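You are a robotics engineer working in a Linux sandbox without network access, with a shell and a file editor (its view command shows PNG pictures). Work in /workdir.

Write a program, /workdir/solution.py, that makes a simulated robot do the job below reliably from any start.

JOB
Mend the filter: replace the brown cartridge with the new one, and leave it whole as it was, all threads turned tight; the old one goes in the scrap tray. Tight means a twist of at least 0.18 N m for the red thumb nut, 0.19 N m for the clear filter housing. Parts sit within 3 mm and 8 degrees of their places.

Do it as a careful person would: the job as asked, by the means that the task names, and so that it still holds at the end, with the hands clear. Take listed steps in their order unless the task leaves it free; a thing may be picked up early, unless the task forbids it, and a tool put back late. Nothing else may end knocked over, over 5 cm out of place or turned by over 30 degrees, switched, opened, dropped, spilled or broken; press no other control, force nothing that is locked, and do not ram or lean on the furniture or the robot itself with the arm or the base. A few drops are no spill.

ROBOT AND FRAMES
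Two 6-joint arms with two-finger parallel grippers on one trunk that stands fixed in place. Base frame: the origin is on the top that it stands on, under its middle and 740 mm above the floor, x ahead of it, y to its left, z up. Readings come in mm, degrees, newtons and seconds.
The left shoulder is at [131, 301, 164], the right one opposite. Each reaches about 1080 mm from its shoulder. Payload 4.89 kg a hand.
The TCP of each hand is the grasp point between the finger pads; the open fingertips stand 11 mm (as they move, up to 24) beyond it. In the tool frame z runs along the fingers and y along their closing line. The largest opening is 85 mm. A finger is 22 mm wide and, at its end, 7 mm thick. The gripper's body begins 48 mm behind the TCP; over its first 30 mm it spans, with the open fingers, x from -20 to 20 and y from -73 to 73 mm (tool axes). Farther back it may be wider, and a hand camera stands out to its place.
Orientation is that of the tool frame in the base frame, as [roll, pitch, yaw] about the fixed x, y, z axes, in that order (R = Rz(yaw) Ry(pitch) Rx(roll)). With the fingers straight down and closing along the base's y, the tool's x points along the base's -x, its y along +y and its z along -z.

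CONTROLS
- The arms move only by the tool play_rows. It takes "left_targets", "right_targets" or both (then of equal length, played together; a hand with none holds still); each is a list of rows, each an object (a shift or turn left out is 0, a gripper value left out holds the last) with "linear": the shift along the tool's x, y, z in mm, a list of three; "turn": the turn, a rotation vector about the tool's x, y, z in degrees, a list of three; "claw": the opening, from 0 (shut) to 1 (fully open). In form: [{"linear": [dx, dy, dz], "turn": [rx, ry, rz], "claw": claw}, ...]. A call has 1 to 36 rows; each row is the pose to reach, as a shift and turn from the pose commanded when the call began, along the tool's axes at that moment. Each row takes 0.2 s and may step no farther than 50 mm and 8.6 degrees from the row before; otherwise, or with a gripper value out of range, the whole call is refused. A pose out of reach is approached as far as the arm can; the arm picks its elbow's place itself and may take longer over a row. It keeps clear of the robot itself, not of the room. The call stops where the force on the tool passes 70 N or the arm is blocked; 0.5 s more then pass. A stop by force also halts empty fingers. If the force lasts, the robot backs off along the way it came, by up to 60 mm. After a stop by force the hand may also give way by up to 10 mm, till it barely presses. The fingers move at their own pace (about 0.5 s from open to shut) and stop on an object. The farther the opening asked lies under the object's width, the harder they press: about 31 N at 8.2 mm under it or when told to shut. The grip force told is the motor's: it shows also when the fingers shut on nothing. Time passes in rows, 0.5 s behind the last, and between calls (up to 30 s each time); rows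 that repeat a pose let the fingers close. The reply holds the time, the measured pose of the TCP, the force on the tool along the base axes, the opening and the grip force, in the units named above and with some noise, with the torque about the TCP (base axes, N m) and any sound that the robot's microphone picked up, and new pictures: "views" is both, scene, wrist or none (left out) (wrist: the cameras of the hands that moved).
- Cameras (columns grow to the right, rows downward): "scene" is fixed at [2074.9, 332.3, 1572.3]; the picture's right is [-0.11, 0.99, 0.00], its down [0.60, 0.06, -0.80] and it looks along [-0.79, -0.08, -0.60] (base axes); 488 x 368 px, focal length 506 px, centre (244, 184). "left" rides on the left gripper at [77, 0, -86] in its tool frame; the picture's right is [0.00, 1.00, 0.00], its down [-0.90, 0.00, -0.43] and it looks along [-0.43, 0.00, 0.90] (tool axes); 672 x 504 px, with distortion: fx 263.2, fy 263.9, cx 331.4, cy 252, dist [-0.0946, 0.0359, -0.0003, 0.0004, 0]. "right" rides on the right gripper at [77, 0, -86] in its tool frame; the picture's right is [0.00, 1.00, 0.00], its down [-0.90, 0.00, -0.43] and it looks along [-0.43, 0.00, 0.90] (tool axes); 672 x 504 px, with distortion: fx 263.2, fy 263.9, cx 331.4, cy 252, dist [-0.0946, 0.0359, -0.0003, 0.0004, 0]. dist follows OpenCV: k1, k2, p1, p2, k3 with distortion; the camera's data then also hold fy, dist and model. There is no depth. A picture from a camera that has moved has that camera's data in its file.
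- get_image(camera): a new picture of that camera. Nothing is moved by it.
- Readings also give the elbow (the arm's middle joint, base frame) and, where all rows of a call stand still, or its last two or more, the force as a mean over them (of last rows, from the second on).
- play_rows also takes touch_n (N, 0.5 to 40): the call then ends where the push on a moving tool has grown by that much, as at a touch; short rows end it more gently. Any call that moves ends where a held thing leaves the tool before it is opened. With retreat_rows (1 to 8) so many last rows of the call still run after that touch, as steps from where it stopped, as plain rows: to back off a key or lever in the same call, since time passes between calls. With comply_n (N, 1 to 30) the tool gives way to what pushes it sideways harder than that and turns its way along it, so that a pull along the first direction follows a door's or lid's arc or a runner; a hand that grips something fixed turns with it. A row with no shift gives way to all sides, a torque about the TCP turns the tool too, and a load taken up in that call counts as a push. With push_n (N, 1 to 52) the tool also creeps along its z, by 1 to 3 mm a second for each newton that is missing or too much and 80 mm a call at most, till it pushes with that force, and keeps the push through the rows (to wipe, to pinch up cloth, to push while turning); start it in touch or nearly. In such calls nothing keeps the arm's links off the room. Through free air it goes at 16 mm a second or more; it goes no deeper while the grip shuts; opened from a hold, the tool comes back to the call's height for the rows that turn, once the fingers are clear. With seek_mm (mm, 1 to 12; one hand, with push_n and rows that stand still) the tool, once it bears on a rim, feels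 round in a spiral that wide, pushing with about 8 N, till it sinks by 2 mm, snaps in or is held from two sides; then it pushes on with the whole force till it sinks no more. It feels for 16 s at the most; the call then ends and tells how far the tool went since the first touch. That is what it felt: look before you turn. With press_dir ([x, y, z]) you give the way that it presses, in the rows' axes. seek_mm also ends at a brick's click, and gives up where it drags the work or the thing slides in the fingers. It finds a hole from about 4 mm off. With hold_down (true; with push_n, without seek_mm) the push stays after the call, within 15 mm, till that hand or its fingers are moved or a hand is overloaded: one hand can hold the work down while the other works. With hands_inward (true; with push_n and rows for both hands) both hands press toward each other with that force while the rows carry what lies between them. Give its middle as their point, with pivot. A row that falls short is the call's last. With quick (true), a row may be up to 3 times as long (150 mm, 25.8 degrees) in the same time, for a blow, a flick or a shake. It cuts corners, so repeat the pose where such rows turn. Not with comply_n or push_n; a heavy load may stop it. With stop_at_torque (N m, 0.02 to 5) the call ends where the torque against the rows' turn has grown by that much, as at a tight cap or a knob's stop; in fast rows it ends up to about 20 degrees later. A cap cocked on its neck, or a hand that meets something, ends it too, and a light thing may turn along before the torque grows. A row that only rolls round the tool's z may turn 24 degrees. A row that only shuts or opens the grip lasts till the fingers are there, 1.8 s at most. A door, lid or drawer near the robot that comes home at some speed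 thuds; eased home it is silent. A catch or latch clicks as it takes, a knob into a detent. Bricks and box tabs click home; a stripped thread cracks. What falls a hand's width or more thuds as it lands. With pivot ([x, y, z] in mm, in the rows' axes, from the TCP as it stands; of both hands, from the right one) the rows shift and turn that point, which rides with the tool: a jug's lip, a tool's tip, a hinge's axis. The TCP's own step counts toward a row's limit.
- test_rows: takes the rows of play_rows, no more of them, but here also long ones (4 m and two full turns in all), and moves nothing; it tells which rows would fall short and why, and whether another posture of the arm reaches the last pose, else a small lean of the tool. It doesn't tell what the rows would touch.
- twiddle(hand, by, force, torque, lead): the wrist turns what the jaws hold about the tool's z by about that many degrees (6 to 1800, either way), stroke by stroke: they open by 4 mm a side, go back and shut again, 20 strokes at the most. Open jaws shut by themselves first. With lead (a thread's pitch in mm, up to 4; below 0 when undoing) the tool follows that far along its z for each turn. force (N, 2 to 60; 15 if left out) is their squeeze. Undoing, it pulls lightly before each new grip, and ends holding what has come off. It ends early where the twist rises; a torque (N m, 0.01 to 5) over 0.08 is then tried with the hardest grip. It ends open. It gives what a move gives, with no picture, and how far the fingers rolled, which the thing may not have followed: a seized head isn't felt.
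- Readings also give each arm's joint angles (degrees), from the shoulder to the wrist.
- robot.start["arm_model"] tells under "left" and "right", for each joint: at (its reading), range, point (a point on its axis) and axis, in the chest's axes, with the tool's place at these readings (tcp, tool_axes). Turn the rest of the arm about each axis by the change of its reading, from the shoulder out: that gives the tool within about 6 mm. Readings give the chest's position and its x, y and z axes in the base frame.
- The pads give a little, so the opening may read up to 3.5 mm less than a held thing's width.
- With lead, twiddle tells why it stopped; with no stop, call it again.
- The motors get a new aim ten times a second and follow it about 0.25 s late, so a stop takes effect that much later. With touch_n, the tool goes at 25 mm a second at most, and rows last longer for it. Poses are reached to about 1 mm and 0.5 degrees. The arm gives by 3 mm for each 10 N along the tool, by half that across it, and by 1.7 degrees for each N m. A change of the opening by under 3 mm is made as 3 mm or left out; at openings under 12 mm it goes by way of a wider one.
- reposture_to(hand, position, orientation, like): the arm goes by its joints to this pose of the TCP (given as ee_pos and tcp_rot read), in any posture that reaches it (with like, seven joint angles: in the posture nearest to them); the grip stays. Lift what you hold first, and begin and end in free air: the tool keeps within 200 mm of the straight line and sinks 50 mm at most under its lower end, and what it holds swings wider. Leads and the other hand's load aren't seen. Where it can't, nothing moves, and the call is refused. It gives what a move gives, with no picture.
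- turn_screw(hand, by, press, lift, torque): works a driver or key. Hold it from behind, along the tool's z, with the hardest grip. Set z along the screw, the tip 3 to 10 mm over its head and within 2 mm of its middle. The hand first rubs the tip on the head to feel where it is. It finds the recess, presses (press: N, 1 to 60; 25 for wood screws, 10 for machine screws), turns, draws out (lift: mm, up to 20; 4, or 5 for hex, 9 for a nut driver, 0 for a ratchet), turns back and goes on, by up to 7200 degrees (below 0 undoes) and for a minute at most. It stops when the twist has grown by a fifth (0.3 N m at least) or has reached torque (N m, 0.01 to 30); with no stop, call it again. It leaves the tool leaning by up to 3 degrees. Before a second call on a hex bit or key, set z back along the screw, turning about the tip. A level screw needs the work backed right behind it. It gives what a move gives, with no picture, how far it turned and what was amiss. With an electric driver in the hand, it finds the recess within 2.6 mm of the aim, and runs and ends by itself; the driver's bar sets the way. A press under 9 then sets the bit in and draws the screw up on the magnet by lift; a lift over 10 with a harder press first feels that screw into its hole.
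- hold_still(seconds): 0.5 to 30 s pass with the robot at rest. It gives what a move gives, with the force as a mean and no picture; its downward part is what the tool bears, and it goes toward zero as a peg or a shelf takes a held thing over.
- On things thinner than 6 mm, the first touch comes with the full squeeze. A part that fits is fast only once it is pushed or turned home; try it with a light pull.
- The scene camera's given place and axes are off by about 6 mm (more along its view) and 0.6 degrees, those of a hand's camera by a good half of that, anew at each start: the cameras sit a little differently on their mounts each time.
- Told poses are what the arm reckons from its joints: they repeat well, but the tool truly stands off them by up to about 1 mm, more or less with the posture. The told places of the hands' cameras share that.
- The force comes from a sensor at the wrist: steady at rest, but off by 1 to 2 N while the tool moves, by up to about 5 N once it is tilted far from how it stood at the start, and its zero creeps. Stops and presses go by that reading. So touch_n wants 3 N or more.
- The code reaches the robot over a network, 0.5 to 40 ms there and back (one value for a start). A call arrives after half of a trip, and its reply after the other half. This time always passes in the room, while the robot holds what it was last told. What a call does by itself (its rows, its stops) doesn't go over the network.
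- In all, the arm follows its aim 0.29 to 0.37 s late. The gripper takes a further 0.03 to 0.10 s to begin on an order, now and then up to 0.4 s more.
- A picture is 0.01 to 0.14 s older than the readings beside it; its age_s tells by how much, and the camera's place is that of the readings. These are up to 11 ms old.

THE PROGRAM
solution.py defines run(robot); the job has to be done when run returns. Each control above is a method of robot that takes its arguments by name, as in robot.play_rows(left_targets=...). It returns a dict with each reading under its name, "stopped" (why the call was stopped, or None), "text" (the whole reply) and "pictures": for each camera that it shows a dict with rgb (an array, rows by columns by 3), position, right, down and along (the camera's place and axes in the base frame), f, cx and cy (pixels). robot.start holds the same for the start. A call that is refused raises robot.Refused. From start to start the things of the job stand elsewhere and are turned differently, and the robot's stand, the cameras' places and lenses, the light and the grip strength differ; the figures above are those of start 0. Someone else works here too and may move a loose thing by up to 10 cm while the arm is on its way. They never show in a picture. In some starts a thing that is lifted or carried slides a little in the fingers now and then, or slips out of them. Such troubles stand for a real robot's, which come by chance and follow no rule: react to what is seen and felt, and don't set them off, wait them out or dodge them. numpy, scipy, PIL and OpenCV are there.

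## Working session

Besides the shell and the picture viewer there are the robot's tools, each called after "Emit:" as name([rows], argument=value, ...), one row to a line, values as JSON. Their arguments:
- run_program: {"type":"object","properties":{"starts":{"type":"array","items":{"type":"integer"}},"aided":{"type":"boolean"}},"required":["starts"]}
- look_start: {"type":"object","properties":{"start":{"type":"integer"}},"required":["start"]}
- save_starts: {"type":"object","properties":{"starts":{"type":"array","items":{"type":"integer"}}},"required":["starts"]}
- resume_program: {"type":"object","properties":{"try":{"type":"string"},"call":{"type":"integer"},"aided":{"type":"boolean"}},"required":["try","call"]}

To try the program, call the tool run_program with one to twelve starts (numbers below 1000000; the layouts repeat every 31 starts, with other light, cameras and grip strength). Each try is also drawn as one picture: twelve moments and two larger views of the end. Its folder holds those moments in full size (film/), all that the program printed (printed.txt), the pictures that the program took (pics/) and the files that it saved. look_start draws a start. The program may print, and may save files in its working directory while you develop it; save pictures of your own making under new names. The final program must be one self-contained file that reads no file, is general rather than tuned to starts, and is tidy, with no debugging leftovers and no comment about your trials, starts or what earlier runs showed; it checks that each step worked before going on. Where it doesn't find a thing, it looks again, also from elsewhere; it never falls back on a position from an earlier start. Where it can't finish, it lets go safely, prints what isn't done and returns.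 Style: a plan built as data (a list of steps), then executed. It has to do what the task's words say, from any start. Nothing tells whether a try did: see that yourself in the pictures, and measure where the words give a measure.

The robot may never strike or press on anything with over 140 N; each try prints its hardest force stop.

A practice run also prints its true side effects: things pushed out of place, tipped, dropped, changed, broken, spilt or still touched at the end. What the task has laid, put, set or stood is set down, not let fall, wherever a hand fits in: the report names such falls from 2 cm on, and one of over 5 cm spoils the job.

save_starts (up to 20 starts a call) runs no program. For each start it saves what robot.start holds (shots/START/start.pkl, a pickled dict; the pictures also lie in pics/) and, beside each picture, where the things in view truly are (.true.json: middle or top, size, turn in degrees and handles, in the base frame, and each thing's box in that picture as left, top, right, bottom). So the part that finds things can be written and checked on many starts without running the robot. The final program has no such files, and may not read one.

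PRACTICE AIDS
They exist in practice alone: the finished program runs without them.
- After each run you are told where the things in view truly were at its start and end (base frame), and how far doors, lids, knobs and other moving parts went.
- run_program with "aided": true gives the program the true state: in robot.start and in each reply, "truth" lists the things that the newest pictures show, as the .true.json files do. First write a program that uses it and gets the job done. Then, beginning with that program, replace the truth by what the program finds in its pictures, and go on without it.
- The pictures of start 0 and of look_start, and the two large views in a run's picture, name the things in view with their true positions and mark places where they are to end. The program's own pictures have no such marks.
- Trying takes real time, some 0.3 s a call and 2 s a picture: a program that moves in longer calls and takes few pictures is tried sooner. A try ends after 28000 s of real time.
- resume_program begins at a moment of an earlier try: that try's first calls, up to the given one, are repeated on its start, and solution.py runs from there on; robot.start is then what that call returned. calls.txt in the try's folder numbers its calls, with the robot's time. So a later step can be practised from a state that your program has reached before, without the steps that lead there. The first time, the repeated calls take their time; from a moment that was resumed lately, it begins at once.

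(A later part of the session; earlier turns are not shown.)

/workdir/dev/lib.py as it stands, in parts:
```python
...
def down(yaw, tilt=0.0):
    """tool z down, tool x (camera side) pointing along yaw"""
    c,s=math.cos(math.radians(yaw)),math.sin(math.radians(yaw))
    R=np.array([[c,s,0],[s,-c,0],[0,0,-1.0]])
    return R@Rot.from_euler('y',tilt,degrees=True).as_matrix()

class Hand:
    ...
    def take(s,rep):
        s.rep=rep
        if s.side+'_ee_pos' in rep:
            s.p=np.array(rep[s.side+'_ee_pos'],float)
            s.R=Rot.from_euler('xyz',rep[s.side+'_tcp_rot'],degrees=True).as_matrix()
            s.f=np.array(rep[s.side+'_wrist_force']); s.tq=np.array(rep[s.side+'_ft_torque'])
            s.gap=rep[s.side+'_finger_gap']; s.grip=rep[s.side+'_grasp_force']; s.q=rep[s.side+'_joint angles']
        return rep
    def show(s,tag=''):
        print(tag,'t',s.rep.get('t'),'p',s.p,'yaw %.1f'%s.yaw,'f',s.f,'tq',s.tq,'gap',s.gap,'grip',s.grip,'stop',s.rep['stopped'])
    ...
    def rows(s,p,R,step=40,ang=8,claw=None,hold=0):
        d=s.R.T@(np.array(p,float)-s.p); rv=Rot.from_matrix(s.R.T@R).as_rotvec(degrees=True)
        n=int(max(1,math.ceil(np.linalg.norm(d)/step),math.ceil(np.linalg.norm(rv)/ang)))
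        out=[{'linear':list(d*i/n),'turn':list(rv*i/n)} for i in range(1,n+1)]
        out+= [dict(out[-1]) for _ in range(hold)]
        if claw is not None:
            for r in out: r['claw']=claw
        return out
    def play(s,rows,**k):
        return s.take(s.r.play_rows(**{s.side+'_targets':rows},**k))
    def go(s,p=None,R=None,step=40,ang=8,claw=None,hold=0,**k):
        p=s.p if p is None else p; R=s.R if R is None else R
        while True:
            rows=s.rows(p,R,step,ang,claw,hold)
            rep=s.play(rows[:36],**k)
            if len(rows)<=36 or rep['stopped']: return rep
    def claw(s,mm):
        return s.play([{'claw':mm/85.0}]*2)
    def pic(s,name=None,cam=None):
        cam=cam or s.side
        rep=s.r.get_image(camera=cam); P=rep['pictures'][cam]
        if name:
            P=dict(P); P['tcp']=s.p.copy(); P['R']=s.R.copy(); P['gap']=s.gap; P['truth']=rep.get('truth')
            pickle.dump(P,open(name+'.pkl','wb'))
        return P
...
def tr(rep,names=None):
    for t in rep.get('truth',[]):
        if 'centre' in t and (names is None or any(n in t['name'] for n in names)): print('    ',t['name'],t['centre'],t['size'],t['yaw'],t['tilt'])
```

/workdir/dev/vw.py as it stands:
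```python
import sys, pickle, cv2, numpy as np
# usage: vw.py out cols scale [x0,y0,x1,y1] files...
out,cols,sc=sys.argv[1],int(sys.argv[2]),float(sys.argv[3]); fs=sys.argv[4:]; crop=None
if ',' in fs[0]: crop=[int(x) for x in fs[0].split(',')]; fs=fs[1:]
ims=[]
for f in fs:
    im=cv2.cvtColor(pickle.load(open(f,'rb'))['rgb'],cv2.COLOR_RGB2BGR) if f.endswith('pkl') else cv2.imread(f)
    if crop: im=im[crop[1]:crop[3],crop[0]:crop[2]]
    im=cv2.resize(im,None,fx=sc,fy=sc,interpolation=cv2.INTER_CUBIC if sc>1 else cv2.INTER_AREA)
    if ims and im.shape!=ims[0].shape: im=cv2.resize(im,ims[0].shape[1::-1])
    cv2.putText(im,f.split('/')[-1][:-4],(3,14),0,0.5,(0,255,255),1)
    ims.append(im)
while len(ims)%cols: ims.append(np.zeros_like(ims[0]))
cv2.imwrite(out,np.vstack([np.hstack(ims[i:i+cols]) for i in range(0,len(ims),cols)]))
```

View /workdir/dev/z.png

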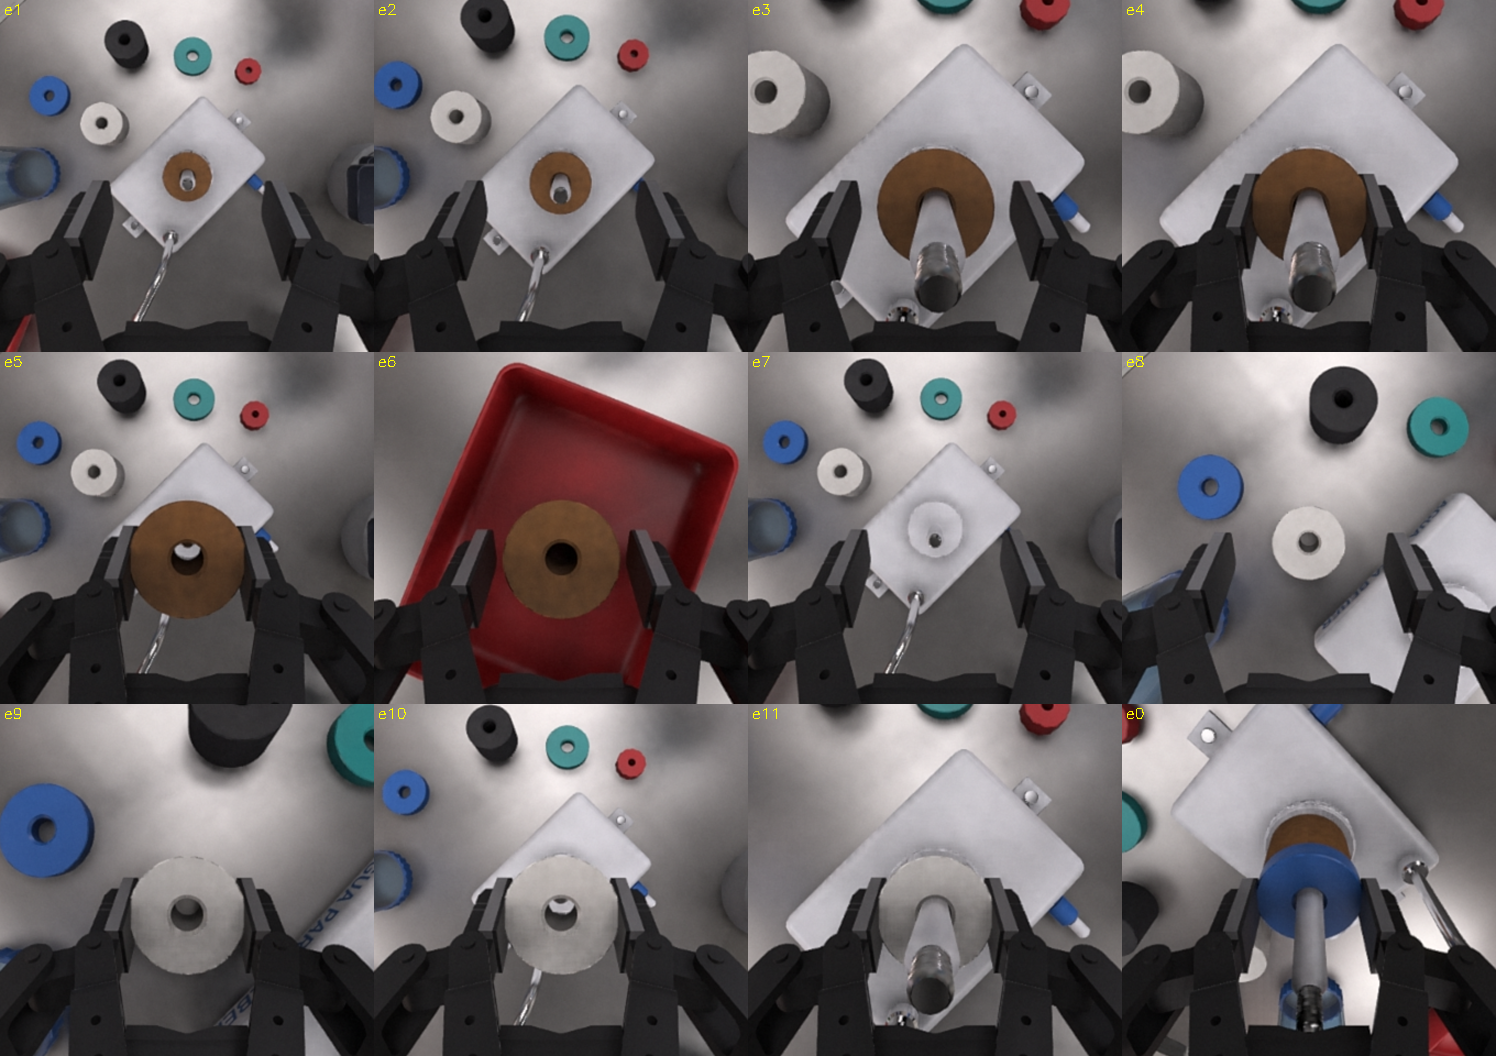

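```bash
cd /workdir; cat > solution.py <<'E'
import sys; sys.path.insert(0,'/workdir/dev')
from lib import *
def run(robot):
    F=np.array([226,-14.])
    h=Hand(robot,'left'); h.take(robot.hold_still(seconds=0.5))
    def S(n=None): tr(robot.get_image(camera='scene'),n)
    h.claw(66); h.go(h.p+[0,0,160],step=20); h.go([*F,260],down(180))
    def put(xy,z,z1,name,yaw=180):
        h.go([*xy,260],down(yaw),claw=66/85); h.go([*xy,z+20]); h.go([*xy,z],step=10); h.claw(0); h.go([*xy,260]); h.go([*F,260],down(180)); h.go([*F,z+155]); h.go([*F,z+155]); h.pic('f_'+name)
        h.go([*F,z1-8],step=4,touch_n=4); h.show(name); S([name])
    put([400,-109],26,104,'spacer',90); h.claw(66); h.go([*F,260])
    put([300,-170],36,125,'carbon'); h.claw(66); h.go([*F,260])
    put([220,-160],25,152,'disc'); h.claw(66); h.go([*F,260])
    put([151,-140],27,165,'nut')
E
```

```text
(no output)
```

Emit:
resume_program(try="runs/008_start3", call=164, aided=true)

```text
start 3: the program ran to its end; ended at 615 s after 54 calls; force stops 1, the hardest at 81 N; side effects: filter nut is still touched; picture: runs/009_start3/film.png
truly, at the start (base frame, mm): new cartridge middle [323.0, -72.0, 20.0], turned 74.0 degrees; black carbon block middle [226.0, -14.0, 108.0], turned 45.0 degrees; teal pressure disc middle [226.0, -14.0, 132.0], turned 45.0 degrees; clear filter housing middle [226.0, -14.0, 107.0], turned 45.0 degrees; brown cartridge middle [226.0, -14.0, 58.0], turned 45.0 degrees; filter scrap top [490.0, 179.0, 4.0], turned 68.0 degrees; scrap tray middle [490.0, 179.0, 18.0], turned 68.0 degrees
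truly, at the end (base frame, mm): new cartridge middle [226.0, -14.0, 58.0], turned 75.0 degrees; blue spacer ring middle [400.0, -109.0, 6.0], turned 46.0 degrees; black carbon block middle [226.0, -14.0, 97.0], turned 45.0 degrees; teal pressure disc middle [226.0, -14.0, 122.0], turned 45.0 degrees; red thumb nut middle [226.0, -14.0, 152.0], turned -144.0 degrees; clear filter housing middle [423.0, -13.0, 81.0], turned -140.0 degrees; brown cartridge middle [491.0, 178.0, 24.0], turned 45.0 degrees; filter scrap top [490.0, 179.0, 4.0], turned 68.0 degrees; scrap tray middle [490.0, 179.0, 18.0], turned 68.0 degrees
spacer t 561.4 p [226.1 -14.3 173.6] yaw 179.8 f [-0.2  0.3  1.2] tq [-0.04 -0.05 -0.03] gap 0.0 grip 20.9 stop stopped in row 5 (left hand): the force on the tool changed by as much as was asked; the commanded pose now lies on the row's line, as far along as the tool got
     blue spacer ring [400.0, -109.0, 6.0] [50.0, 50.0, 11.0] 46.0 0
carbon t 581.2 p [226.3 -13.6 117.1] yaw 179.9 f [-0.3  0.6  0.3] tq [-0.11 -0.06 -0.02] gap 46.5 grip 26.1 stop None
     black carbon block [226.0, -14.0, 100.0] [48.0, 48.0, 38.0] 45.0 1
disc t 598.4 p [226.  -14.3 144.1] yaw 179.9 f [-0.7  1.   0.9] tq [-0.15 -0.11 -0.03] gap 46.5 grip 26.5 stop None
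     teal pressure disc [226.0, -14.0, 125.0] [48.0, 48.0, 11.0] 44.0 1
nut t 614.6 p [226.  -14.3 171.6] yaw 179.9 f [-0.9  1.1  0.9] tq [-0.11 -0.13 -0.01] gap 30.4 grip 25.1 stop stopped in row 5 (left hand): the force on the tool changed by as much as was asked; the commanded pose now lies on the row's line, as far along as the tool got
     red thumb nut [226.0, -14.0, 152.0] [32.0, 30.0, 14.0] -144.0 0
```

```bash
cd /workdir; sed -i "s/'spacer',90)/'spacer',225)/" solution.py; cat >> solution.py <<'E'
    def roll(deg,pitch,step=20,**k):
        n=int(math.ceil(abs(deg)/step))
        h.play([{'turn':[0,0,deg*i/n],'linear':[0,0,pitch*deg/360*i/n]} for i in range(1,n+1)],**k)
    roll(-60,0,push_n=4); h.show('back'); S(['nut'])
    for i in range(16):
        roll(180,1.25,push_n=4,stop_at_torque=0.12); h.show('fwd %d'%i)
        if h.rep['stopped']: break
        if i%4==0: S(['nut'])
        h.claw(44); h.go([*F,h.p[2]],down(240),ang=8) if i==0 else roll(-180,0,step=24); h.claw(0)
    h.take(robot.hold_still(seconds=0.5)); print(h.rep['text']); S(['nut'])
E
```

```text
(no output)
```

Emit:
resume_program(try="runs/008_start3", call=164, aided=true)

```text
start 3: the program ran to its end; ended at 679 s after 89 calls; force stops 0; side effects: filter disc is still touched; filter nut is still touched; picture: runs/010_start3/film.png
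truly, at the start (base frame, mm): new cartridge middle [323.0, -72.0, 20.0], turned 74.0 degrees; black carbon block middle [226.0, -14.0, 108.0], turned 45.0 degrees; teal pressure disc middle [226.0, -14.0, 132.0], turned 45.0 degrees; clear filter housing middle [226.0, -14.0, 107.0], turned 45.0 degrees; brown cartridge middle [226.0, -14.0, 58.0], turned 45.0 degrees; filter scrap top [490.0, 179.0, 4.0], turned 68.0 degrees; scrap tray middle [490.0, 179.0, 18.0], turned 68.0 degrees
truly, at the end (base frame, mm): new cartridge middle [226.0, -14.0, 58.0], turned 92.0 degrees; blue spacer ring middle [227.0, -14.0, 83.0], turned -49.0 degrees; black carbon block middle [226.0, -14.0, 108.0], turned -5.0 degrees; teal pressure disc middle [226.0, -14.0, 132.0], turned -5.0 degrees; red thumb nut middle [226.0, -14.0, 148.0], turned 36.0 degrees; clear filter housing middle [423.0, -13.0, 81.0], turned -141.0 degrees; brown cartridge middle [491.0, 178.0, 24.0], turned 45.0 degrees; filter scrap top [490.0, 179.0, 4.0], turned 68.0 degrees; scrap tray middle [490.0, 179.0, 18.0], turned 68.0 degrees
[226.2 -14.5 173.7] yaw -179.7 f [-2.5  1.9  0.3] tq [-0.09 -0.06 -0.04] gap 30.4 grip 25.0 stop stopped in row 4 (left hand): the force on the tool changed by as much as was asked; the commanded pose now lies on the row's line, as far along as the tool got
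     red thumb nut [227.0, -14.0, 155.0] [32.0, 30.0, 14.0] -144.0 0
back t 617.2 p [226.5 -14.7 171.9] yaw -119.8 f [-0.7  0.8  2. ] tq [-0.11 -0.07 -0.02] gap 30.4 grip 26.2 stop None
     red thumb nut [227.0, -14.0, 152.0] [32.0, 30.0, 14.0] -84.0 0
fwd 0 t 619.8 p [226.4 -14.  171.2] yaw 60.2 f [-0.8  1.1  2.7] tq [-0.12 -0.1   0.  ] gap 30.4 grip 25.8 stop None
     red thumb nut [226.0, -14.0, 152.0] [32.0, 30.0, 14.0] 96.0 0
fwd 1 t 630.8 p [226.1 -13.8 169.9] yaw 60.0 f [-1.   0.8  2.6] tq [-0.1  -0.14  0.  ] gap 30.4 grip 26.0 stop None
fwd 2 t 639.6 p [226.2 -14.1 168.4] yaw 60.1 f [-1.   1.3  3.1] tq [-0.12 -0.12  0.  ] gap 30.4 grip 26.3 stop None
fwd 3 t 647.5 p [226.2 -14.2 166.9] yaw 60.0 f [-1.2  1.2  2.9] tq [-0.11 -0.13  0.01] gap 30.4 grip 26.2 stop None
fwd 4 t 655.0 p [226.1 -14.  165.1] yaw 60.3 f [-0.7  1.   2.6] tq [-0.09 -0.07  0.  ] gap 30.4 grip 25.8 stop None
     red thumb nut [226.0, -14.0, 149.0] [32.0, 30.0, 14.0] 96.0 0
fwd 5 t 663.7 p [226.2 -14.6 163.3] yaw 60.2 f [-1.2  1.3  2.6] tq [-0.1  -0.09  0.01] gap 30.4 grip 25.8 stop None
fwd 6 t 671.3 p [226.2 -14.  161.3] yaw 60.1 f [-1.2  1.5  3.3] tq [-0.12 -0.11 -0.01] gap 30.4 grip 24.8 stop None
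fwd 7 t 677.8 p [226.1 -14.3 161.3] yaw 177.8 f [-0.8  0.1 -1.7] tq [-0.08 -0.23 -0.2 ] gap 30.4 grip 26.1 stop stopped in row 5 (left hand): the torque grew by the amount asked; the commanded pose is now the measured one
t: 678.9
left_ee_pos: [226.1, -14.3, 161.3]
left_tcp_rot: [-180.0, 0.0, -179.6]
left_wrist_force: [-0.3, 0.5, 0.3]
left_mean force: [-0.23, 0.68, 0.29]
left_ft_torque: [-0.09, -0.07, -0.09]
left_finger_gap: 30.4
left_grasp_force: 25.6
left_joint angles: [52.3, 0.0, 0.0, 118.3, 118.3, 90.0, 52.7]
left_elbow: [54.1, 416.0, 588.9]
right_ee_pos: [514.0, -282.2, 398.9]
right_tcp_rot: [180.0, 0.1, 179.9]
right_wrist_force: [0.2, 0.0, -0.3]
right_mean force: [0.22, -0.12, -0.2]
right_ft_torque: [0.01, 0.03, 0.01]
right_finger_gap: 85.1
right_grasp_force: 0.0
right_joint angles: [0.5, -4.6, 0.0, 86.8, 82.3, 90.0, 0.5]
right_elbow: [25.9, -413.0, 587.8]
chest position: [-0.1, -0.0, 164.0]
chest axes: [[1.0, 0.0, 0.0], [0.0, 1.0, 0.0], [0.0, 0.0, 1.0]]
     red thumb nut [226.0, -14.0, 148.0] [32.0, 30.0, 14.0] 36.0 0
```

```bash
cd /workdir; head -7 runs/010_start3/printed.txt | cut -c1-150; sed -n '216,224p' runs/010_start3/calls.txt; cat > solution.py <<'E'
import sys; sys.path.insert(0,'/workdir/dev')
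from lib import *
def run(robot):
    F=np.array([226,-14.])
    h=Hand(robot,'left'); h.take(robot.hold_still(seconds=0.5))
    def S(n=None): tr(robot.get_image(camera='scene'),n)
    def roll(deg,pitch,step=20,**k):
        n=int(math.ceil(abs(deg)/step))
        h.play([{'turn':[0,0,deg*i/n],'linear':[0,0,pitch*deg/360*i/n]} for i in range(1,n+1)],**k)
    def sh(t): print(t,'t',h.rep['t'],h.p,'yaw %.1f'%h.yaw,'f',h.f,'tz',h.tq[2],(h.rep['stopped'] or '')[:60])
    sh('start')
    roll(180,1.25,push_n=4); sh('first')
    for i in range(16):
        h.claw(44); roll(-180,0,step=24); h.claw(0); sh('  grip')
        roll(180,1.25,step=12,stop_at_torque=0.08); sh('fwd %d'%i)
        if h.rep['stopped']: break
    S(['nut'])
    h.claw(44); roll(-120,0,step=24); h.claw(0); sh('  grip')
    for i in range(30):
        h.play([{'turn':[0,0,4]}]*2); sh('tight')
    S(['nut','disc']); print(h.rep['text'][-200:])
E
```

```text
spacer t 563.0 p [226.1 -13.3 103.2] yaw -179.7 f [-0.8 -0.3  1.1] tq [-0.04 -0.16 -0.03] gap 49.9 grip 26.6 stop stopped in row 22 (left hand): the f
     blue spacer ring [226.0, -13.0, 84.0] [50.0, 50.0, 11.0] 1.0 0
carbon t 582.6 p [226.  -13.9 125. ] yaw 179.8 f [-0.1  0.4  1.5] tq [-0.06 -0.04 -0.03] gap 46.5 grip 25.8 stop stopped in row 19 (left hand): the fo
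     black carbon block [226.0, -14.0, 108.0] [48.0, 48.0, 38.0] 45.0 0
disc t 599.7 p [226.  -14.7 152.4] yaw 179.8 f [-0.8  0.7  1.2] tq [-0.11 -0.14 -0.03] gap 46.5 grip 25.8 stop stopped in row 10 (left hand): the forc
     teal pressure disc [227.0, -15.0, 133.0] [48.0, 48.0, 11.0] 45.0 0
nut t 615.8 p [226.2 -14.5 173.7] yaw -179.7 f [-2.5  1.9  0.3] tq [-0.09 -0.06 -0.04] gap 30.4 grip 25.0 stop stopped in row 4 (left hand): the force
216 614.4 s get_image
217 615.8 s play_rows
218 615.9 s get_image
219 617.2 s play_rows
220 617.3 s get_image
221 619.8 s play_rows
222 619.8 s get_image
223 621.2 s play_rows
224 626.5 s play_rows
```

Emit:
resume_program(try="runs/010_start3", call=220, aided=true)

```text
start 3: the program ran to its end; ended at 773 s after 81 calls; force stops 0; side effects: filter nut is still touched; picture: runs/011_start3/film.png
truly, at the start (base frame, mm): new cartridge middle [323.0, -72.0, 20.0], turned 74.0 degrees; black carbon block middle [226.0, -14.0, 108.0], turned 45.0 degrees; teal pressure disc middle [226.0, -14.0, 132.0], turned 45.0 degrees; clear filter housing middle [226.0, -14.0, 107.0], turned 45.0 degrees; brown cartridge middle [226.0, -14.0, 58.0], turned 45.0 degrees; filter scrap top [490.0, 179.0, 4.0], turned 68.0 degrees; scrap tray middle [490.0, 179.0, 18.0], turned 68.0 degrees
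truly, at the end (base frame, mm): new cartridge middle [226.0, -13.0, 58.0], turned 75.0 degrees; blue spacer ring middle [226.0, -14.0, 83.0], turned 1.0 degrees; black carbon block middle [226.0, -14.0, 108.0], turned 45.0 degrees; teal pressure disc middle [227.0, -15.0, 132.0], turned 44.0 degrees; red thumb nut middle [226.0, -14.0, 145.0], turned -130.0 degrees; clear filter housing middle [423.0, -13.0, 81.0], turned -141.0 degrees; brown cartridge middle [491.0, 178.0, 24.0], turned 45.0 degrees; filter scrap top [490.0, 179.0, 4.0], turned 68.0 degrees; scrap tray middle [490.0, 179.0, 18.0], turned 68.0 degrees
tz -0.07 
tight t 737.9 [226.1 -14.  163.3] yaw 178.7 f [-1.6  0.5  1.1] tz 0.05 
tight t 739.1 [226.1 -14.1 163.3] yaw 174.6 f [-1.2  1.3  1.1] tz 0.07 
tight t 740.2 [226.1 -14.1 163.3] yaw 170.6 f [-1.3  0.8  0.1] tz 0.07 
tight t 741.3 [226.1 -14.1 163.3] yaw 166.8 f [-0.9  2.1  2.4] tz 0.12 
tight t 742.5 [226.1 -14.1 163.2] yaw 162.7 f [-1.6  1.2  0.8] tz 0.15 
tight t 743.6 [226.1 -14.1 163.2] yaw 158.8 f [-1.2  1.6  0.7] tz 0.17 
tight t 744.7 [226.1 -14.1 163.2] yaw 154.8 f [-0.8  1.   0. ] tz 0.13 
tight t 745.9 [226.1 -14.1 163.2] yaw 150.7 f [-1.1 -0.1 -0.2] tz -0.01 
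tight t 747.0 [226.1 -14.1 163.3] yaw 146.7 f [-1.2 -0.1  0. ] tz 0.04 
tight t 748.1 [226.1 -14.1 163.2] yaw 143.0 f [-1.1  0.3  0.3] tz 0.1 
tight t 749.2 [226.1 -14.1 163.2] yaw 139.0 f [-1.3 -0.1 -0.2] tz 0.3 
tight t 750.4 [226.1 -14.1 163.2] yaw 134.9 f [-1.4  0.9 -0.2] tz 0.35 
tight t 751.6 [226.1 -14.1 163.2] yaw 131.3 f [-0.6  0.5  0.1] tz 0.46 
tight t 752.7 [226.1 -14.1 163.1] yaw 127.2 f [-1.   0.6 -0.2] tz 0.32 
tight t 753.9 [226.1 -14.2 163.1] yaw 123.4 f [-1.4  0.5  0.8] tz 0.56 
tight t 755.0 [226.1 -14.2 163. ] yaw 119.3 f [-0.7 -0.3  0.4] tz 0.34 
tight t 756.1 [226.1 -14.2 163. ] yaw 115.4 f [-1.3  0.8 -0.1] tz 0.42 
tight t 757.2 [226.1 -14.2 162.9] yaw 111.2 f [-0.6  0.8  0.5] tz 0.36 
tight t 758.4 [226.2 -14.1 162.9] yaw 107.0 f [-1.7  0.3  0.7] tz 0.22 
tight t 760.5 [226.1 -14.  163. ] yaw 102.5 f [-0.2  2.1  0.7] tz 0.09 
tight t 761.6 [226.1 -14.  163.2] yaw 98.7 f [-1.1  1.1 -0.4] tz 0.22 
tight t 762.7 [226.1 -14.  163.3] yaw 94.8 f [-1.1  0.7 -0.1] tz 0.03 
tight t 763.9 [226.1 -14.  163.5] yaw 90.4 f [-1.3  0.5  0.4] tz 0.0 
tight t 765.0 [226.1 -14.  163.7] yaw 87.3 f [-0.4  0.6  0.3] tz 0.39 
tight t 766.1 [226.1 -13.9 163.7] yaw 83.5 f [-0.4  0.1  0.1] tz 0.49 
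tight t 767.2 [226.  -13.8 163.7] yaw 79.1 f [-1.4  1.3  0.3] tz 0.37 
tight t 768.4 [226.  -13.9 163.7] yaw 75.0 f [-2.1  2.1  0.7] tz 0.26 
tight t 770.5 [226.  -13.8 163.7] yaw 70.6 f [-2.1  2.7  3. ] tz 0.11 
tight t 771.6 [226.1 -13.8 163.6] yaw 67.0 f [-1.9  1.7  1.1] tz 0.12 
tight t 772.7 [226.2 -13.7 163.6] yaw 62.7 f [-0.1 -0.2  0.3] tz 0.21 
     teal pressure disc [227.0, -15.0, 132.0] [48.0, 48.0, 11.0] 44.0 0
     red thumb nut [226.0, -14.0, 145.0] [32.0, 30.0, 14.0] -130.0 0
]
right_elbow: [25.9, -413.0, 587.8]
left joints allow a turn about the tool's z of: [110.0, -240.0]
chest position: [-0.1, -0.0, 164.0]
chest axes: [[1.0, 0.0, 0.0], [0.0, 1.0, 0.0], [0.0, 0.0, 1.0]]
```

```bash
cd /workdir; cat $(ls -d runs/* | tail -1)/printed.txt | cut -c1-140 | head -64
```

```text
start t 618.3 [226.2 -14.5 171.9] yaw -119.8 f [-0.6  0.7  1.6] tz -0.02 
first t 620.9 [226.3 -13.9 171.5] yaw 60.0 f [-1.4  1.2  3.4] tz 0.0 
  grip t 625.9 [226.2 -13.9 170.6] yaw -119.8 f [-0.4  0.7  0.1] tz -0.02 
fwd 0 t 630.4 [226.1 -14.4 169.8] yaw 60.4 f [-1.   0.8  0.7] tz 0.01 
  grip t 635.8 [226.1 -14.5 169.8] yaw -119.7 f [-0.6  1.2  0.6] tz -0.01 
fwd 1 t 639.5 [226.4 -14.  169.3] yaw 60.4 f [-0.9  0.4 -0.4] tz 0.0 
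  grip t 644.5 [226.3 -14.1 169.3] yaw -119.7 f [-0.8  0.4  0.7] tz -0.01 
fwd 2 t 649.0 [226.3 -14.4 168.6] yaw 60.3 f [-0.9  0.8  0.1] tz 0.01 
  grip t 654.8 [226.2 -14.5 168.5] yaw -119.5 f [-0.7  0.7  0.5] tz -0.03 
fwd 3 t 659.8 [226.4 -13.6 167.8] yaw 60.5 f [-0.7  0.5  0. ] tz 0.01 
  grip t 665.4 [226.3 -13.7 167.8] yaw -119.6 f [-0.3  0.6  0.2] tz -0.04 
fwd 4 t 670.4 [226.3 -14.4 167.3] yaw 60.4 f [-0.7  0.8 -0.2] tz 0.0 
  grip t 676.0 [226.2 -14.5 167.2] yaw -119.8 f [-0.4  0.9 -0.1] tz -0.03 
fwd 5 t 681.4 [226.5 -13.8 166.7] yaw 60.2 f [-1.1  0.7  0. ] tz 0.0 
  grip t 686.4 [226.4 -14.  166.6] yaw -119.7 f [-0.1  0.5  0.2] tz -0.02 
fwd 6 t 691.3 [226.  -14.4 166. ] yaw 60.4 f [-1.   1.   0.1] tz 0.0 
  grip t 696.3 [225.9 -14.5 166. ] yaw -119.8 f [-0.9  1.   0.6] tz -0.03 
fwd 7 t 701.2 [226.2 -13.9 165.3] yaw 60.1 f [-0.6  0.7  0. ] tz 0.0 
  grip t 706.2 [226.1 -13.9 165.2] yaw -119.8 f [-1.1  1.2  1.3] tz -0.01 
fwd 8 t 711.1 [226.2 -14.3 164.5] yaw 60.4 f [-0.9  1.7  0.6] tz 0.0 
  grip t 716.1 [226.1 -14.4 164.7] yaw -119.7 f [-0.8  1.4  0.3] tz -0.02 
fwd 9 t 721.5 [226.3 -13.9 164.1] yaw 60.2 f [-1.   1.1  0.3] tz 0.0 
  grip t 726.5 [226.1 -14.  164.1] yaw -119.8 f [-1.1  1.6  0.4] tz -0.04 
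fwd 10 t 732.4 [226.1 -14.1 163.5] yaw 62.2 f [-0.9  0.4  0.4] tz -0.11 stopped in row 15 (left hand): the torque grew by the amount
     red thumb nut [226.0, -14.0, 145.0] [32.0, 30.0, 14.0] -81.0 0
  grip t 736.8 [226.1 -14.  163.3] yaw -177.5 f [ 0.4 -0.3  0.2] tz -0.07 
tight t 737.9 [226.1 -14.  163.3] yaw 178.7 f [-1.6  0.5  1.1] tz 0.05 
tight t 739.1 [226.1 -14.1 163.3] yaw 174.6 f [-1.2  1.3  1.1] tz 0.07 
tight t 740.2 [226.1 -14.1 163.3] yaw 170.6 f [-1.3  0.8  0.1] tz 0.07 
tight t 741.3 [226.1 -14.1 163.3] yaw 166.8 f [-0.9  2.1  2.4] tz 0.12 
tight t 742.5 [226.1 -14.1 163.2] yaw 162.7 f [-1.6  1.2  0.8] tz 0.15 
tight t 743.6 [226.1 -14.1 163.2] yaw 158.8 f [-1.2  1.6  0.7] tz 0.17 
tight t 744.7 [226.1 -14.1 163.2] yaw 154.8 f [-0.8  1.   0. ] tz 0.13 
tight t 745.9 [226.1 -14.1 163.2] yaw 150.7 f [-1.1 -0.1 -0.2] tz -0.01 
tight t 747.0 [226.1 -14.1 163.3] yaw 146.7 f [-1.2 -0.1  0. ] tz 0.04 
tight t 748.1 [226.1 -14.1 163.2] yaw 143.0 f [-1.1  0.3  0.3] tz 0.1 
tight t 749.2 [226.1 -14.1 163.2] yaw 139.0 f [-1.3 -0.1 -0.2] tz 0.3 
tight t 750.4 [226.1 -14.1 163.2] yaw 134.9 f [-1.4  0.9 -0.2] tz 0.35 
tight t 751.6 [226.1 -14.1 163.2] yaw 131.3 f [-0.6  0.5  0.1] tz 0.46 
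tight t 752.7 [226.1 -14.1 163.1] yaw 127.2 f [-1.   0.6 -0.2] tz 0.32 
tight t 753.9 [226.1 -14.2 163.1] yaw 123.4 f [-1.4  0.5  0.8] tz 0.56 
tight t 755.0 [226.1 -14.2 163. ] yaw 119.3 f [-0.7 -0.3  0.4] tz 0.34 
tight t 756.1 [226.1 -14.2 163. ] yaw 115.4 f [-1.3  0.8 -0.1] tz 0.42 
tight t 757.2 [226.1 -14.2 162.9] yaw 111.2 f [-0.6  0.8  0.5] tz 0.36 
tight t 758.4 [226.2 -14.1 162.9] yaw 107.0 f [-1.7  0.3  0.7] tz 0.22 
tight t 760.5 [226.1 -14.  163. ] yaw 102.5 f [-0.2  2.1  0.7] tz 0.09 
tight t 761.6 [226.1 -14.  163.2] yaw 98.7 f [-1.1  1.1 -0.4] tz 0.22 
tight t 762.7 [226.1 -14.  163.3] yaw 94.8 f [-1.1  0.7 -0.1] tz 0.03 
tight t 763.9 [226.1 -14.  163.5] yaw 90.4 f [-1.3  0.5  0.4] tz 0.0 
tight t 765.0 [226.1 -14.  163.7] yaw 87.3 f [-0.4  0.6  0.3] tz 0.39 
tight t 766.1 [226.1 -13.9 163.7] yaw 83.5 f [-0.4  0.1  0.1] tz 0.49 
tight t 767.2 [226.  -13.8 163.7] yaw 79.1 f [-1.4  1.3  0.3] tz 0.37 
tight t 768.4 [226.  -13.9 163.7] yaw 75.0 f [-2.1  2.1  0.7] tz 0.26 
tight t 770.5 [226.  -13.8 163.7] yaw 70.6 f [-2.1  2.7  3. ] tz 0.11 
tight t 771.6 [226.1 -13.8 163.6] yaw 67.0 f [-1.9  1.7  1.1] tz 0.12 
tight t 772.7 [226.2 -13.7 163.6] yaw 62.7 f [-0.1 -0.2  0.3] tz 0.21 
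     teal pressure disc [227.0, -15.0, 132.0] [48.0, 48.0, 11.0] 44.0 0
     red thumb nut [226.0, -14.0, 145.0] [32.0, 30.0, 14.0] -130.0 0
]
right_elbow: [25.9, -413.0, 587.8]
left joints allow a turn about the tool's z of: [110.0, -240.0]
chest position: [-0.1, -0.0, 164.0]
chest axes: [[1.0, 0.0, 0.0], [0.0, 1.0, 0.0], [0.0, 0.0, 1.0]]
```

```bash
cd /workdir; tail -1 runs/011_start3/calls.txt; cat > solution.py <<'E'
import sys; sys.path.insert(0,'/workdir/dev')
from lib import *
def run(robot):
    F=np.array([226,-14.])
    h=Hand(robot,'left'); h.take(robot.hold_still(seconds=0.5))
    def S(n=None): tr(robot.get_image(camera='scene'),n)
    def roll(deg,pitch,step=20,**k):
        n=int(math.ceil(abs(deg)/step))
        h.play([{'turn':[0,0,deg*i/n],'linear':[0,0,pitch*deg/360*i/n]} for i in range(1,n+1)],**k)
    def sh(t): print(t,h.p,'yaw %.0f'%h.yaw,'f',h.f,'tz',h.tq[2],'gap',h.gap,(h.rep['stopped'] or '')[30:60])
    h.claw(60); h.go([*F,260]); h.go([*F,260],down(180)); H=[423,-13]
    h.go([*H,260]); h.go([*H,168],step=15); h.claw(0); sh('got'); h.go([*H,340]); h.go([*F,340]); h.go([*F,325]); h.pic('g0')
    h.go([*F,185],step=5,touch_n=4); sh('down'); S(['housing']); h.pic('g1')
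    roll(-60,0,push_n=5); sh('back'); S(['housing'])
    roll(180,3,push_n=5); sh('first'); S(['housing'])
    for i in range(10):
        h.claw(54); roll(-180,0,step=24); h.claw(0)
        roll(180,3,step=12,stop_at_torque=0.1); sh('fwd %d'%i); S(['housing'])
        if h.rep['stopped']: break
    h.claw(54); roll(-120,0,step=24); h.claw(0); sh('  grip')
    for i in range(18):
        h.play([{'turn':[0,0,4]}]*2); print('%.0f:%.2f'%(h.yaw,h.tq[2]),end=' ')
    S(['housing']); print([k for k in h.rep])
E
```

```text
301 772.8 s get_image
```

Emit:
resume_program(try="runs/011_start3", call=301, aided=true)

```text
start 3: the program ran to its end; ended at 856 s after 55 calls; force stops 0; side effects: filter housing is still touched; picture: runs/012_start3/film.png
truly, at the start (base frame, mm): new cartridge middle [323.0, -72.0, 20.0], turned 74.0 degrees; black carbon block middle [226.0, -14.0, 108.0], turned 45.0 degrees; teal pressure disc middle [226.0, -14.0, 132.0], turned 45.0 degrees; clear filter housing middle [226.0, -14.0, 107.0], turned 45.0 degrees; brown cartridge middle [226.0, -14.0, 58.0], turned 45.0 degrees; filter scrap top [490.0, 179.0, 4.0], turned 68.0 degrees; scrap tray middle [490.0, 179.0, 18.0], turned 68.0 degrees
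truly, at the end (base frame, mm): new cartridge middle [226.0, -13.0, 58.0], turned 75.0 degrees; blue spacer ring middle [226.0, -14.0, 83.0], turned 1.0 degrees; black carbon block middle [226.0, -14.0, 108.0], turned 45.0 degrees; teal pressure disc middle [227.0, -15.0, 132.0], turned 44.0 degrees; clear filter housing middle [226.0, -14.0, 107.0], turned -142.0 degrees; brown cartridge middle [491.0, 178.0, 24.0], turned 45.0 degrees; filter scrap top [490.0, 179.0, 4.0], turned 68.0 degrees; scrap tray middle [490.0, 179.0, 18.0], turned 68.0 degrees
got [422.8 -13.1 168.4] yaw 180 f [-1.   1.6  0.3] tz -0.02 gap 38.4 
down [225.8 -14.4 200.3] yaw 180 f [-0.9  1.5  1.1] tz -0.02 gap 38.4  the force on the tool changed
     clear filter housing [226.0, -14.0, 113.0] [66.0, 64.0, 161.0] -142.0 0
back [225.8 -14.4 199.3] yaw -121 f [-1.3  1.8  2.9] tz -0.44 gap 40.0 
     clear filter housing [226.0, -14.0, 113.0] [66.0, 64.0, 161.0] -139.0 0
first [226.4 -13.8 197.9] yaw 60 f [-0.8  0.8  3.2] tz 0.02 gap 40.0 
     clear filter housing [226.0, -14.0, 111.0] [66.0, 64.0, 161.0] 42.0 0
fwd 0 [226.  -14.2 195.1] yaw 60 f [-1.3  0.8 -0.3] tz 0.02 gap 40.0 
     clear filter housing [226.0, -14.0, 110.0] [66.0, 64.0, 161.0] -138.0 0
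fwd 1 [226.2 -14.  193.3] yaw 60 f [-0.7  1.4  0.4] tz 0.01 gap 40.0 
     clear filter housing [226.0, -14.0, 108.0] [66.0, 64.0, 161.0] 42.0 0
fwd 2 [226.1 -14.4 191.9] yaw 74 f [-0.3  1.2 -0.2] tz -0.2 gap 40.0  the torque grew by the amount
     clear filter housing [226.0, -14.0, 107.0] [66.0, 64.0, 161.0] -124.0 0
  grip [226.  -14.2 191.9] yaw -165 f [-0.9  1.1  0.9] tz -0.05 gap 38.9 
-168:0.21 -172:0.25 -176:0.31 -180:0.31 177:0.68 172:0.54 168:0.51 164:0.40 160:0.34 156:0.25 152:0.17 148:0.09 145:0.73 140:0.58 136:0.55 132:0.49 128:0.43 124:0.33      clear filter housing [226.0, -14.0, 107.0] [66.0, 64.0, 161.0] -142.0 0
['stopped', 'text', 't', 'left_ee_pos', 'left_tcp_rot', 'left_wrist_force', 'left_ft_torque', 'left_finger_gap', 'left_grasp_force', 'left_joint angles', 'left_elbow', 'right_ee_pos', 'right_tcp_rot', 'right_wrist_force', 'right_ft_torque', 'right_finger_gap', 'right_grasp_force', 'right_joint angles', 'right_elbow', "left joints allow a turn about the tool's z of", 'chest position', 'chest axes', 'truth', 'pictures']
```

```bash
cd /workdir; cat $(ls -d runs/* | tail -1)/printed.txt | cut -c1-140 | head -8
```

```text
got [422.8 -13.1 168.4] yaw 180 f [-1.   1.6  0.3] tz -0.02 gap 38.4 
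down [225.8 -14.4 200.3] yaw 180 f [-0.9  1.5  1.1] tz -0.02 gap 38.4  the force on the tool changed
     clear filter housing [226.0, -14.0, 113.0] [66.0, 64.0, 161.0] -142.0 0
back [225.8 -14.4 199.3] yaw -121 f [-1.3  1.8  2.9] tz -0.44 gap 40.0 
     clear filter housing [226.0, -14.0, 113.0] [66.0, 64.0, 161.0] -139.0 0
first [226.4 -13.8 197.9] yaw 60 f [-0.8  0.8  3.2] tz 0.02 gap 40.0 
     clear filter housing [226.0, -14.0, 111.0] [66.0, 64.0, 161.0] 42.0 0
fwd 0 [226.  -14.2 195.1] yaw 60 f [-1.3  0.8 -0.3] tz 0.02 gap 40.0 
```

```bash
cd /workdir; cat > solution.py <<'E'
import sys; sys.path.insert(0,'/workdir/dev')
from lib import *
def run(robot):
    F=np.array([226,-14.])
    h=Hand(robot,'left'); r=Hand(robot,'right')
    # right hand seen from the left camera, looking along -y
    r.go([520,-200,400],down(180))
    h.go([520,120,330],down(90,25.5+80)); h.show(); h.pic('h0'); print(r.p,r.R, r.q)
    r.go([520,-200,400],down(270)); h.pic('h1'); print(r.p,r.R, r.q)
    r.claw(46); h.pic('h2')
    r.go([520,-200,400],down(90)) if False else None
    r.go([520,-350,400],down(180))
    h.go([450,120,400],down(90,25.5)); h.go([*F,300],down(135,25.5)); h.pic('m0'); h.show()
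    h.go([330,90,260],down(135,25.5)); h.pic('m1')
    h.go([330,190,300],down(90,25.5)); h.go([330,190,300],down(45,45));h.go([350,120,200],down(20,80)); h.pic('m2'); h.show()
    h.go([350,120,330],down(20,45)); h.go([130,150,330],down(-60,45)); h.show(); h.pic('m3')
    h.go([60,130,330],down(-90,70)); h.show(); h.pic('m4')
    h.go([300,100,400],down(0,25)); h.go([130,0,330],down(0,25)); h.show(); h.pic('m5')
    for x in (100,60,30,0,-30):
        rep=robot.test_rows(left_targets=h.rows([x,0,330],down(0,0),step=400,ang=90)); print(x,rep['text'][:400]); 
    print(rep.keys())
E
sed -i 's/down(90,25.5+80)/down(-90,25.5+70)/; s/h.go(\[450,120,400\],down(90,25.5))/h.go([450,120,400],down(-90,25.5)); h.go([450,120,400],down(180,25.5))/' solution.py
sed -i 's/h.go(\[330,190,300\],down(90,25.5)); h.go(\[330,190,300\],down(45,45));h.go(\[350,120,200\],down(20,80))/h.go([330,190,300],down(180,25.5)); h.go([330,100,300],down(200,45));h.go([360,60,180],down(200,80))/; s/h.go(\[350,120,330\],down(20,45)); h.go(\[130,150,330\],down(-60,45))/h.go([350,120,330],down(200,45)); h.go([170,100,330],down(-110,45))/; s/h.go(\[300,100,400\],down(0,25)); h.go(\[130,0,330\],down(0,25))/h.go([300,100,400],down(200,25)); h.go([170,0,330],down(180,25))/; s/down(0,0),step=400/down(180,0),step=400/; s/h.go(\[60,130,330\],down(-90,70))/h.go([130,130,400],down(-120,70))/' solution.py
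```

```text
(no output)
```

Emit:
run_program(starts=[3], aided=true)

```text
start 3: the program ran to its end; ended at 38 s after 31 calls; force stops 0; side effects: none; picture: runs/013_start3/film.png
truly, at the start (base frame, mm): new cartridge middle [323.0, -72.0, 20.0], turned 74.0 degrees; black carbon block middle [226.0, -14.0, 108.0], turned 45.0 degrees; teal pressure disc middle [226.0, -14.0, 132.0], turned 45.0 degrees; clear filter housing middle [226.0, -14.0, 107.0], turned 45.0 degrees; brown cartridge middle [226.0, -14.0, 58.0], turned 45.0 degrees; filter scrap top [490.0, 179.0, 4.0], turned 68.0 degrees; scrap tray middle [490.0, 179.0, 18.0], turned 68.0 degrees
truly, at the end (base frame, mm): new cartridge middle [323.0, -72.0, 20.0], turned 74.0 degrees; blue spacer ring middle [226.0, -14.0, 83.0], turned 45.0 degrees; black carbon block middle [226.0, -14.0, 108.0], turned 45.0 degrees; teal pressure disc middle [226.0, -14.0, 132.0], turned 45.0 degrees; clear filter housing middle [226.0, -14.0, 107.0], turned 45.0 degrees; brown cartridge middle [226.0, -14.0, 58.0], turned 45.0 degrees; filter scrap top [490.0, 179.0, 4.0], turned 68.0 degrees
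 t 5.3 p [520.4 120.  329.7] yaw 90.8 f [ 3.7 -1.6  3.8] tq [ 0.4   0.01 -0.55] gap 85.1 grip 0.1 stop None
[ 519.5 -200.4  400.5] [[-0.99999695  0.00174837  0.00174228]
 [ 0.00174533  0.99999695 -0.00174837]
 [-0.00174533 -0.00174533 -0.99999695]] [10.4, 0.4, 0.0, 81.8, 82.3, 90.1, 10.4]
[ 520.2 -200.2  399.3] [[ 1.74532571e-03 -9.99998477e-01 -3.04617110e-06]
 [-9.99996954e-01 -1.74532837e-03  1.74532571e-03]
 [-1.74532837e-03  1.22623266e-16 -9.99998477e-01]] [10.3, 0.5, 0.0, 81.8, 82.3, 89.9, -79.8]
 t 21.2 p [226.2 -14.  299.5] yaw 135.1 f [ 0.8  0.6 -1.7] tq [0.01 0.2  0.03] gap 85.1 grip 0.2 stop None
 t 28.1 p [359.3  58.4 180.1] yaw -161.3 f [ 3.4 -1.7 -0.4] tq [-0.04  0.23 -0.46] gap 85.1 grip 0.1 stop None
 t 32.0 p [169.8 100.5 329.6] yaw -110.0 f [ 1.9 -2.6  1. ] tq [ 0.29  0.18 -0.31] gap 85.1 grip 0.1 stop None
 t 33.6 p [129.8 129.5 399.8] yaw -119.9 f [ 3.  -2.9  1.4] tq [ 0.21  0.1  -0.6 ] gap 85.1 grip 0.1 stop None
 t 37.7 p [169.6   1.5 328.8] yaw -179.7 f [ 0.8 -1.1 -1.1] tq [ 0.12  0.22 -0.1 ] gap 85.1 grip 0.0 stop None
100 every row is in reach
60 every row is in reach
30 left hand would fall short: row 1 (row 1: the arm would meet the robot's body; short by 4.0 mm and 1.0 degrees; no clear posture reaches the last pose from here; it does with the tool turned by [-15.0, 0.0, 0.0] degrees about the base axes)
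0 left hand would fall short: row 1 (row 1: the arm would meet the robot's body; short by 28.0 mm and 4.0 degrees; no clear posture reaches the last pose from here; it does with the tool turned by [-30.0, 0.0, 0.0] degrees about the base axes)
-30 left hand would fall short: row 1 (row 1: the arm would meet the robot's body; short by 51.0 mm and 6.0 degrees; no clear posture reaches the last pose from here; it does with the tool turned by [-15.0, 0.0, 0.0] degrees about the base axes)
dict_keys(['stopped', 'text', 'left hand would fall short', 'truth', 'pictures'])
```

```bash
cd /workdir; cd runs/013_start3; python3 ../../dev/vw.py ../../dev/z.png 3 0.75 h0.pkl h1.pkl h2.pkl m?.pkl
```

```text
(no output)
```

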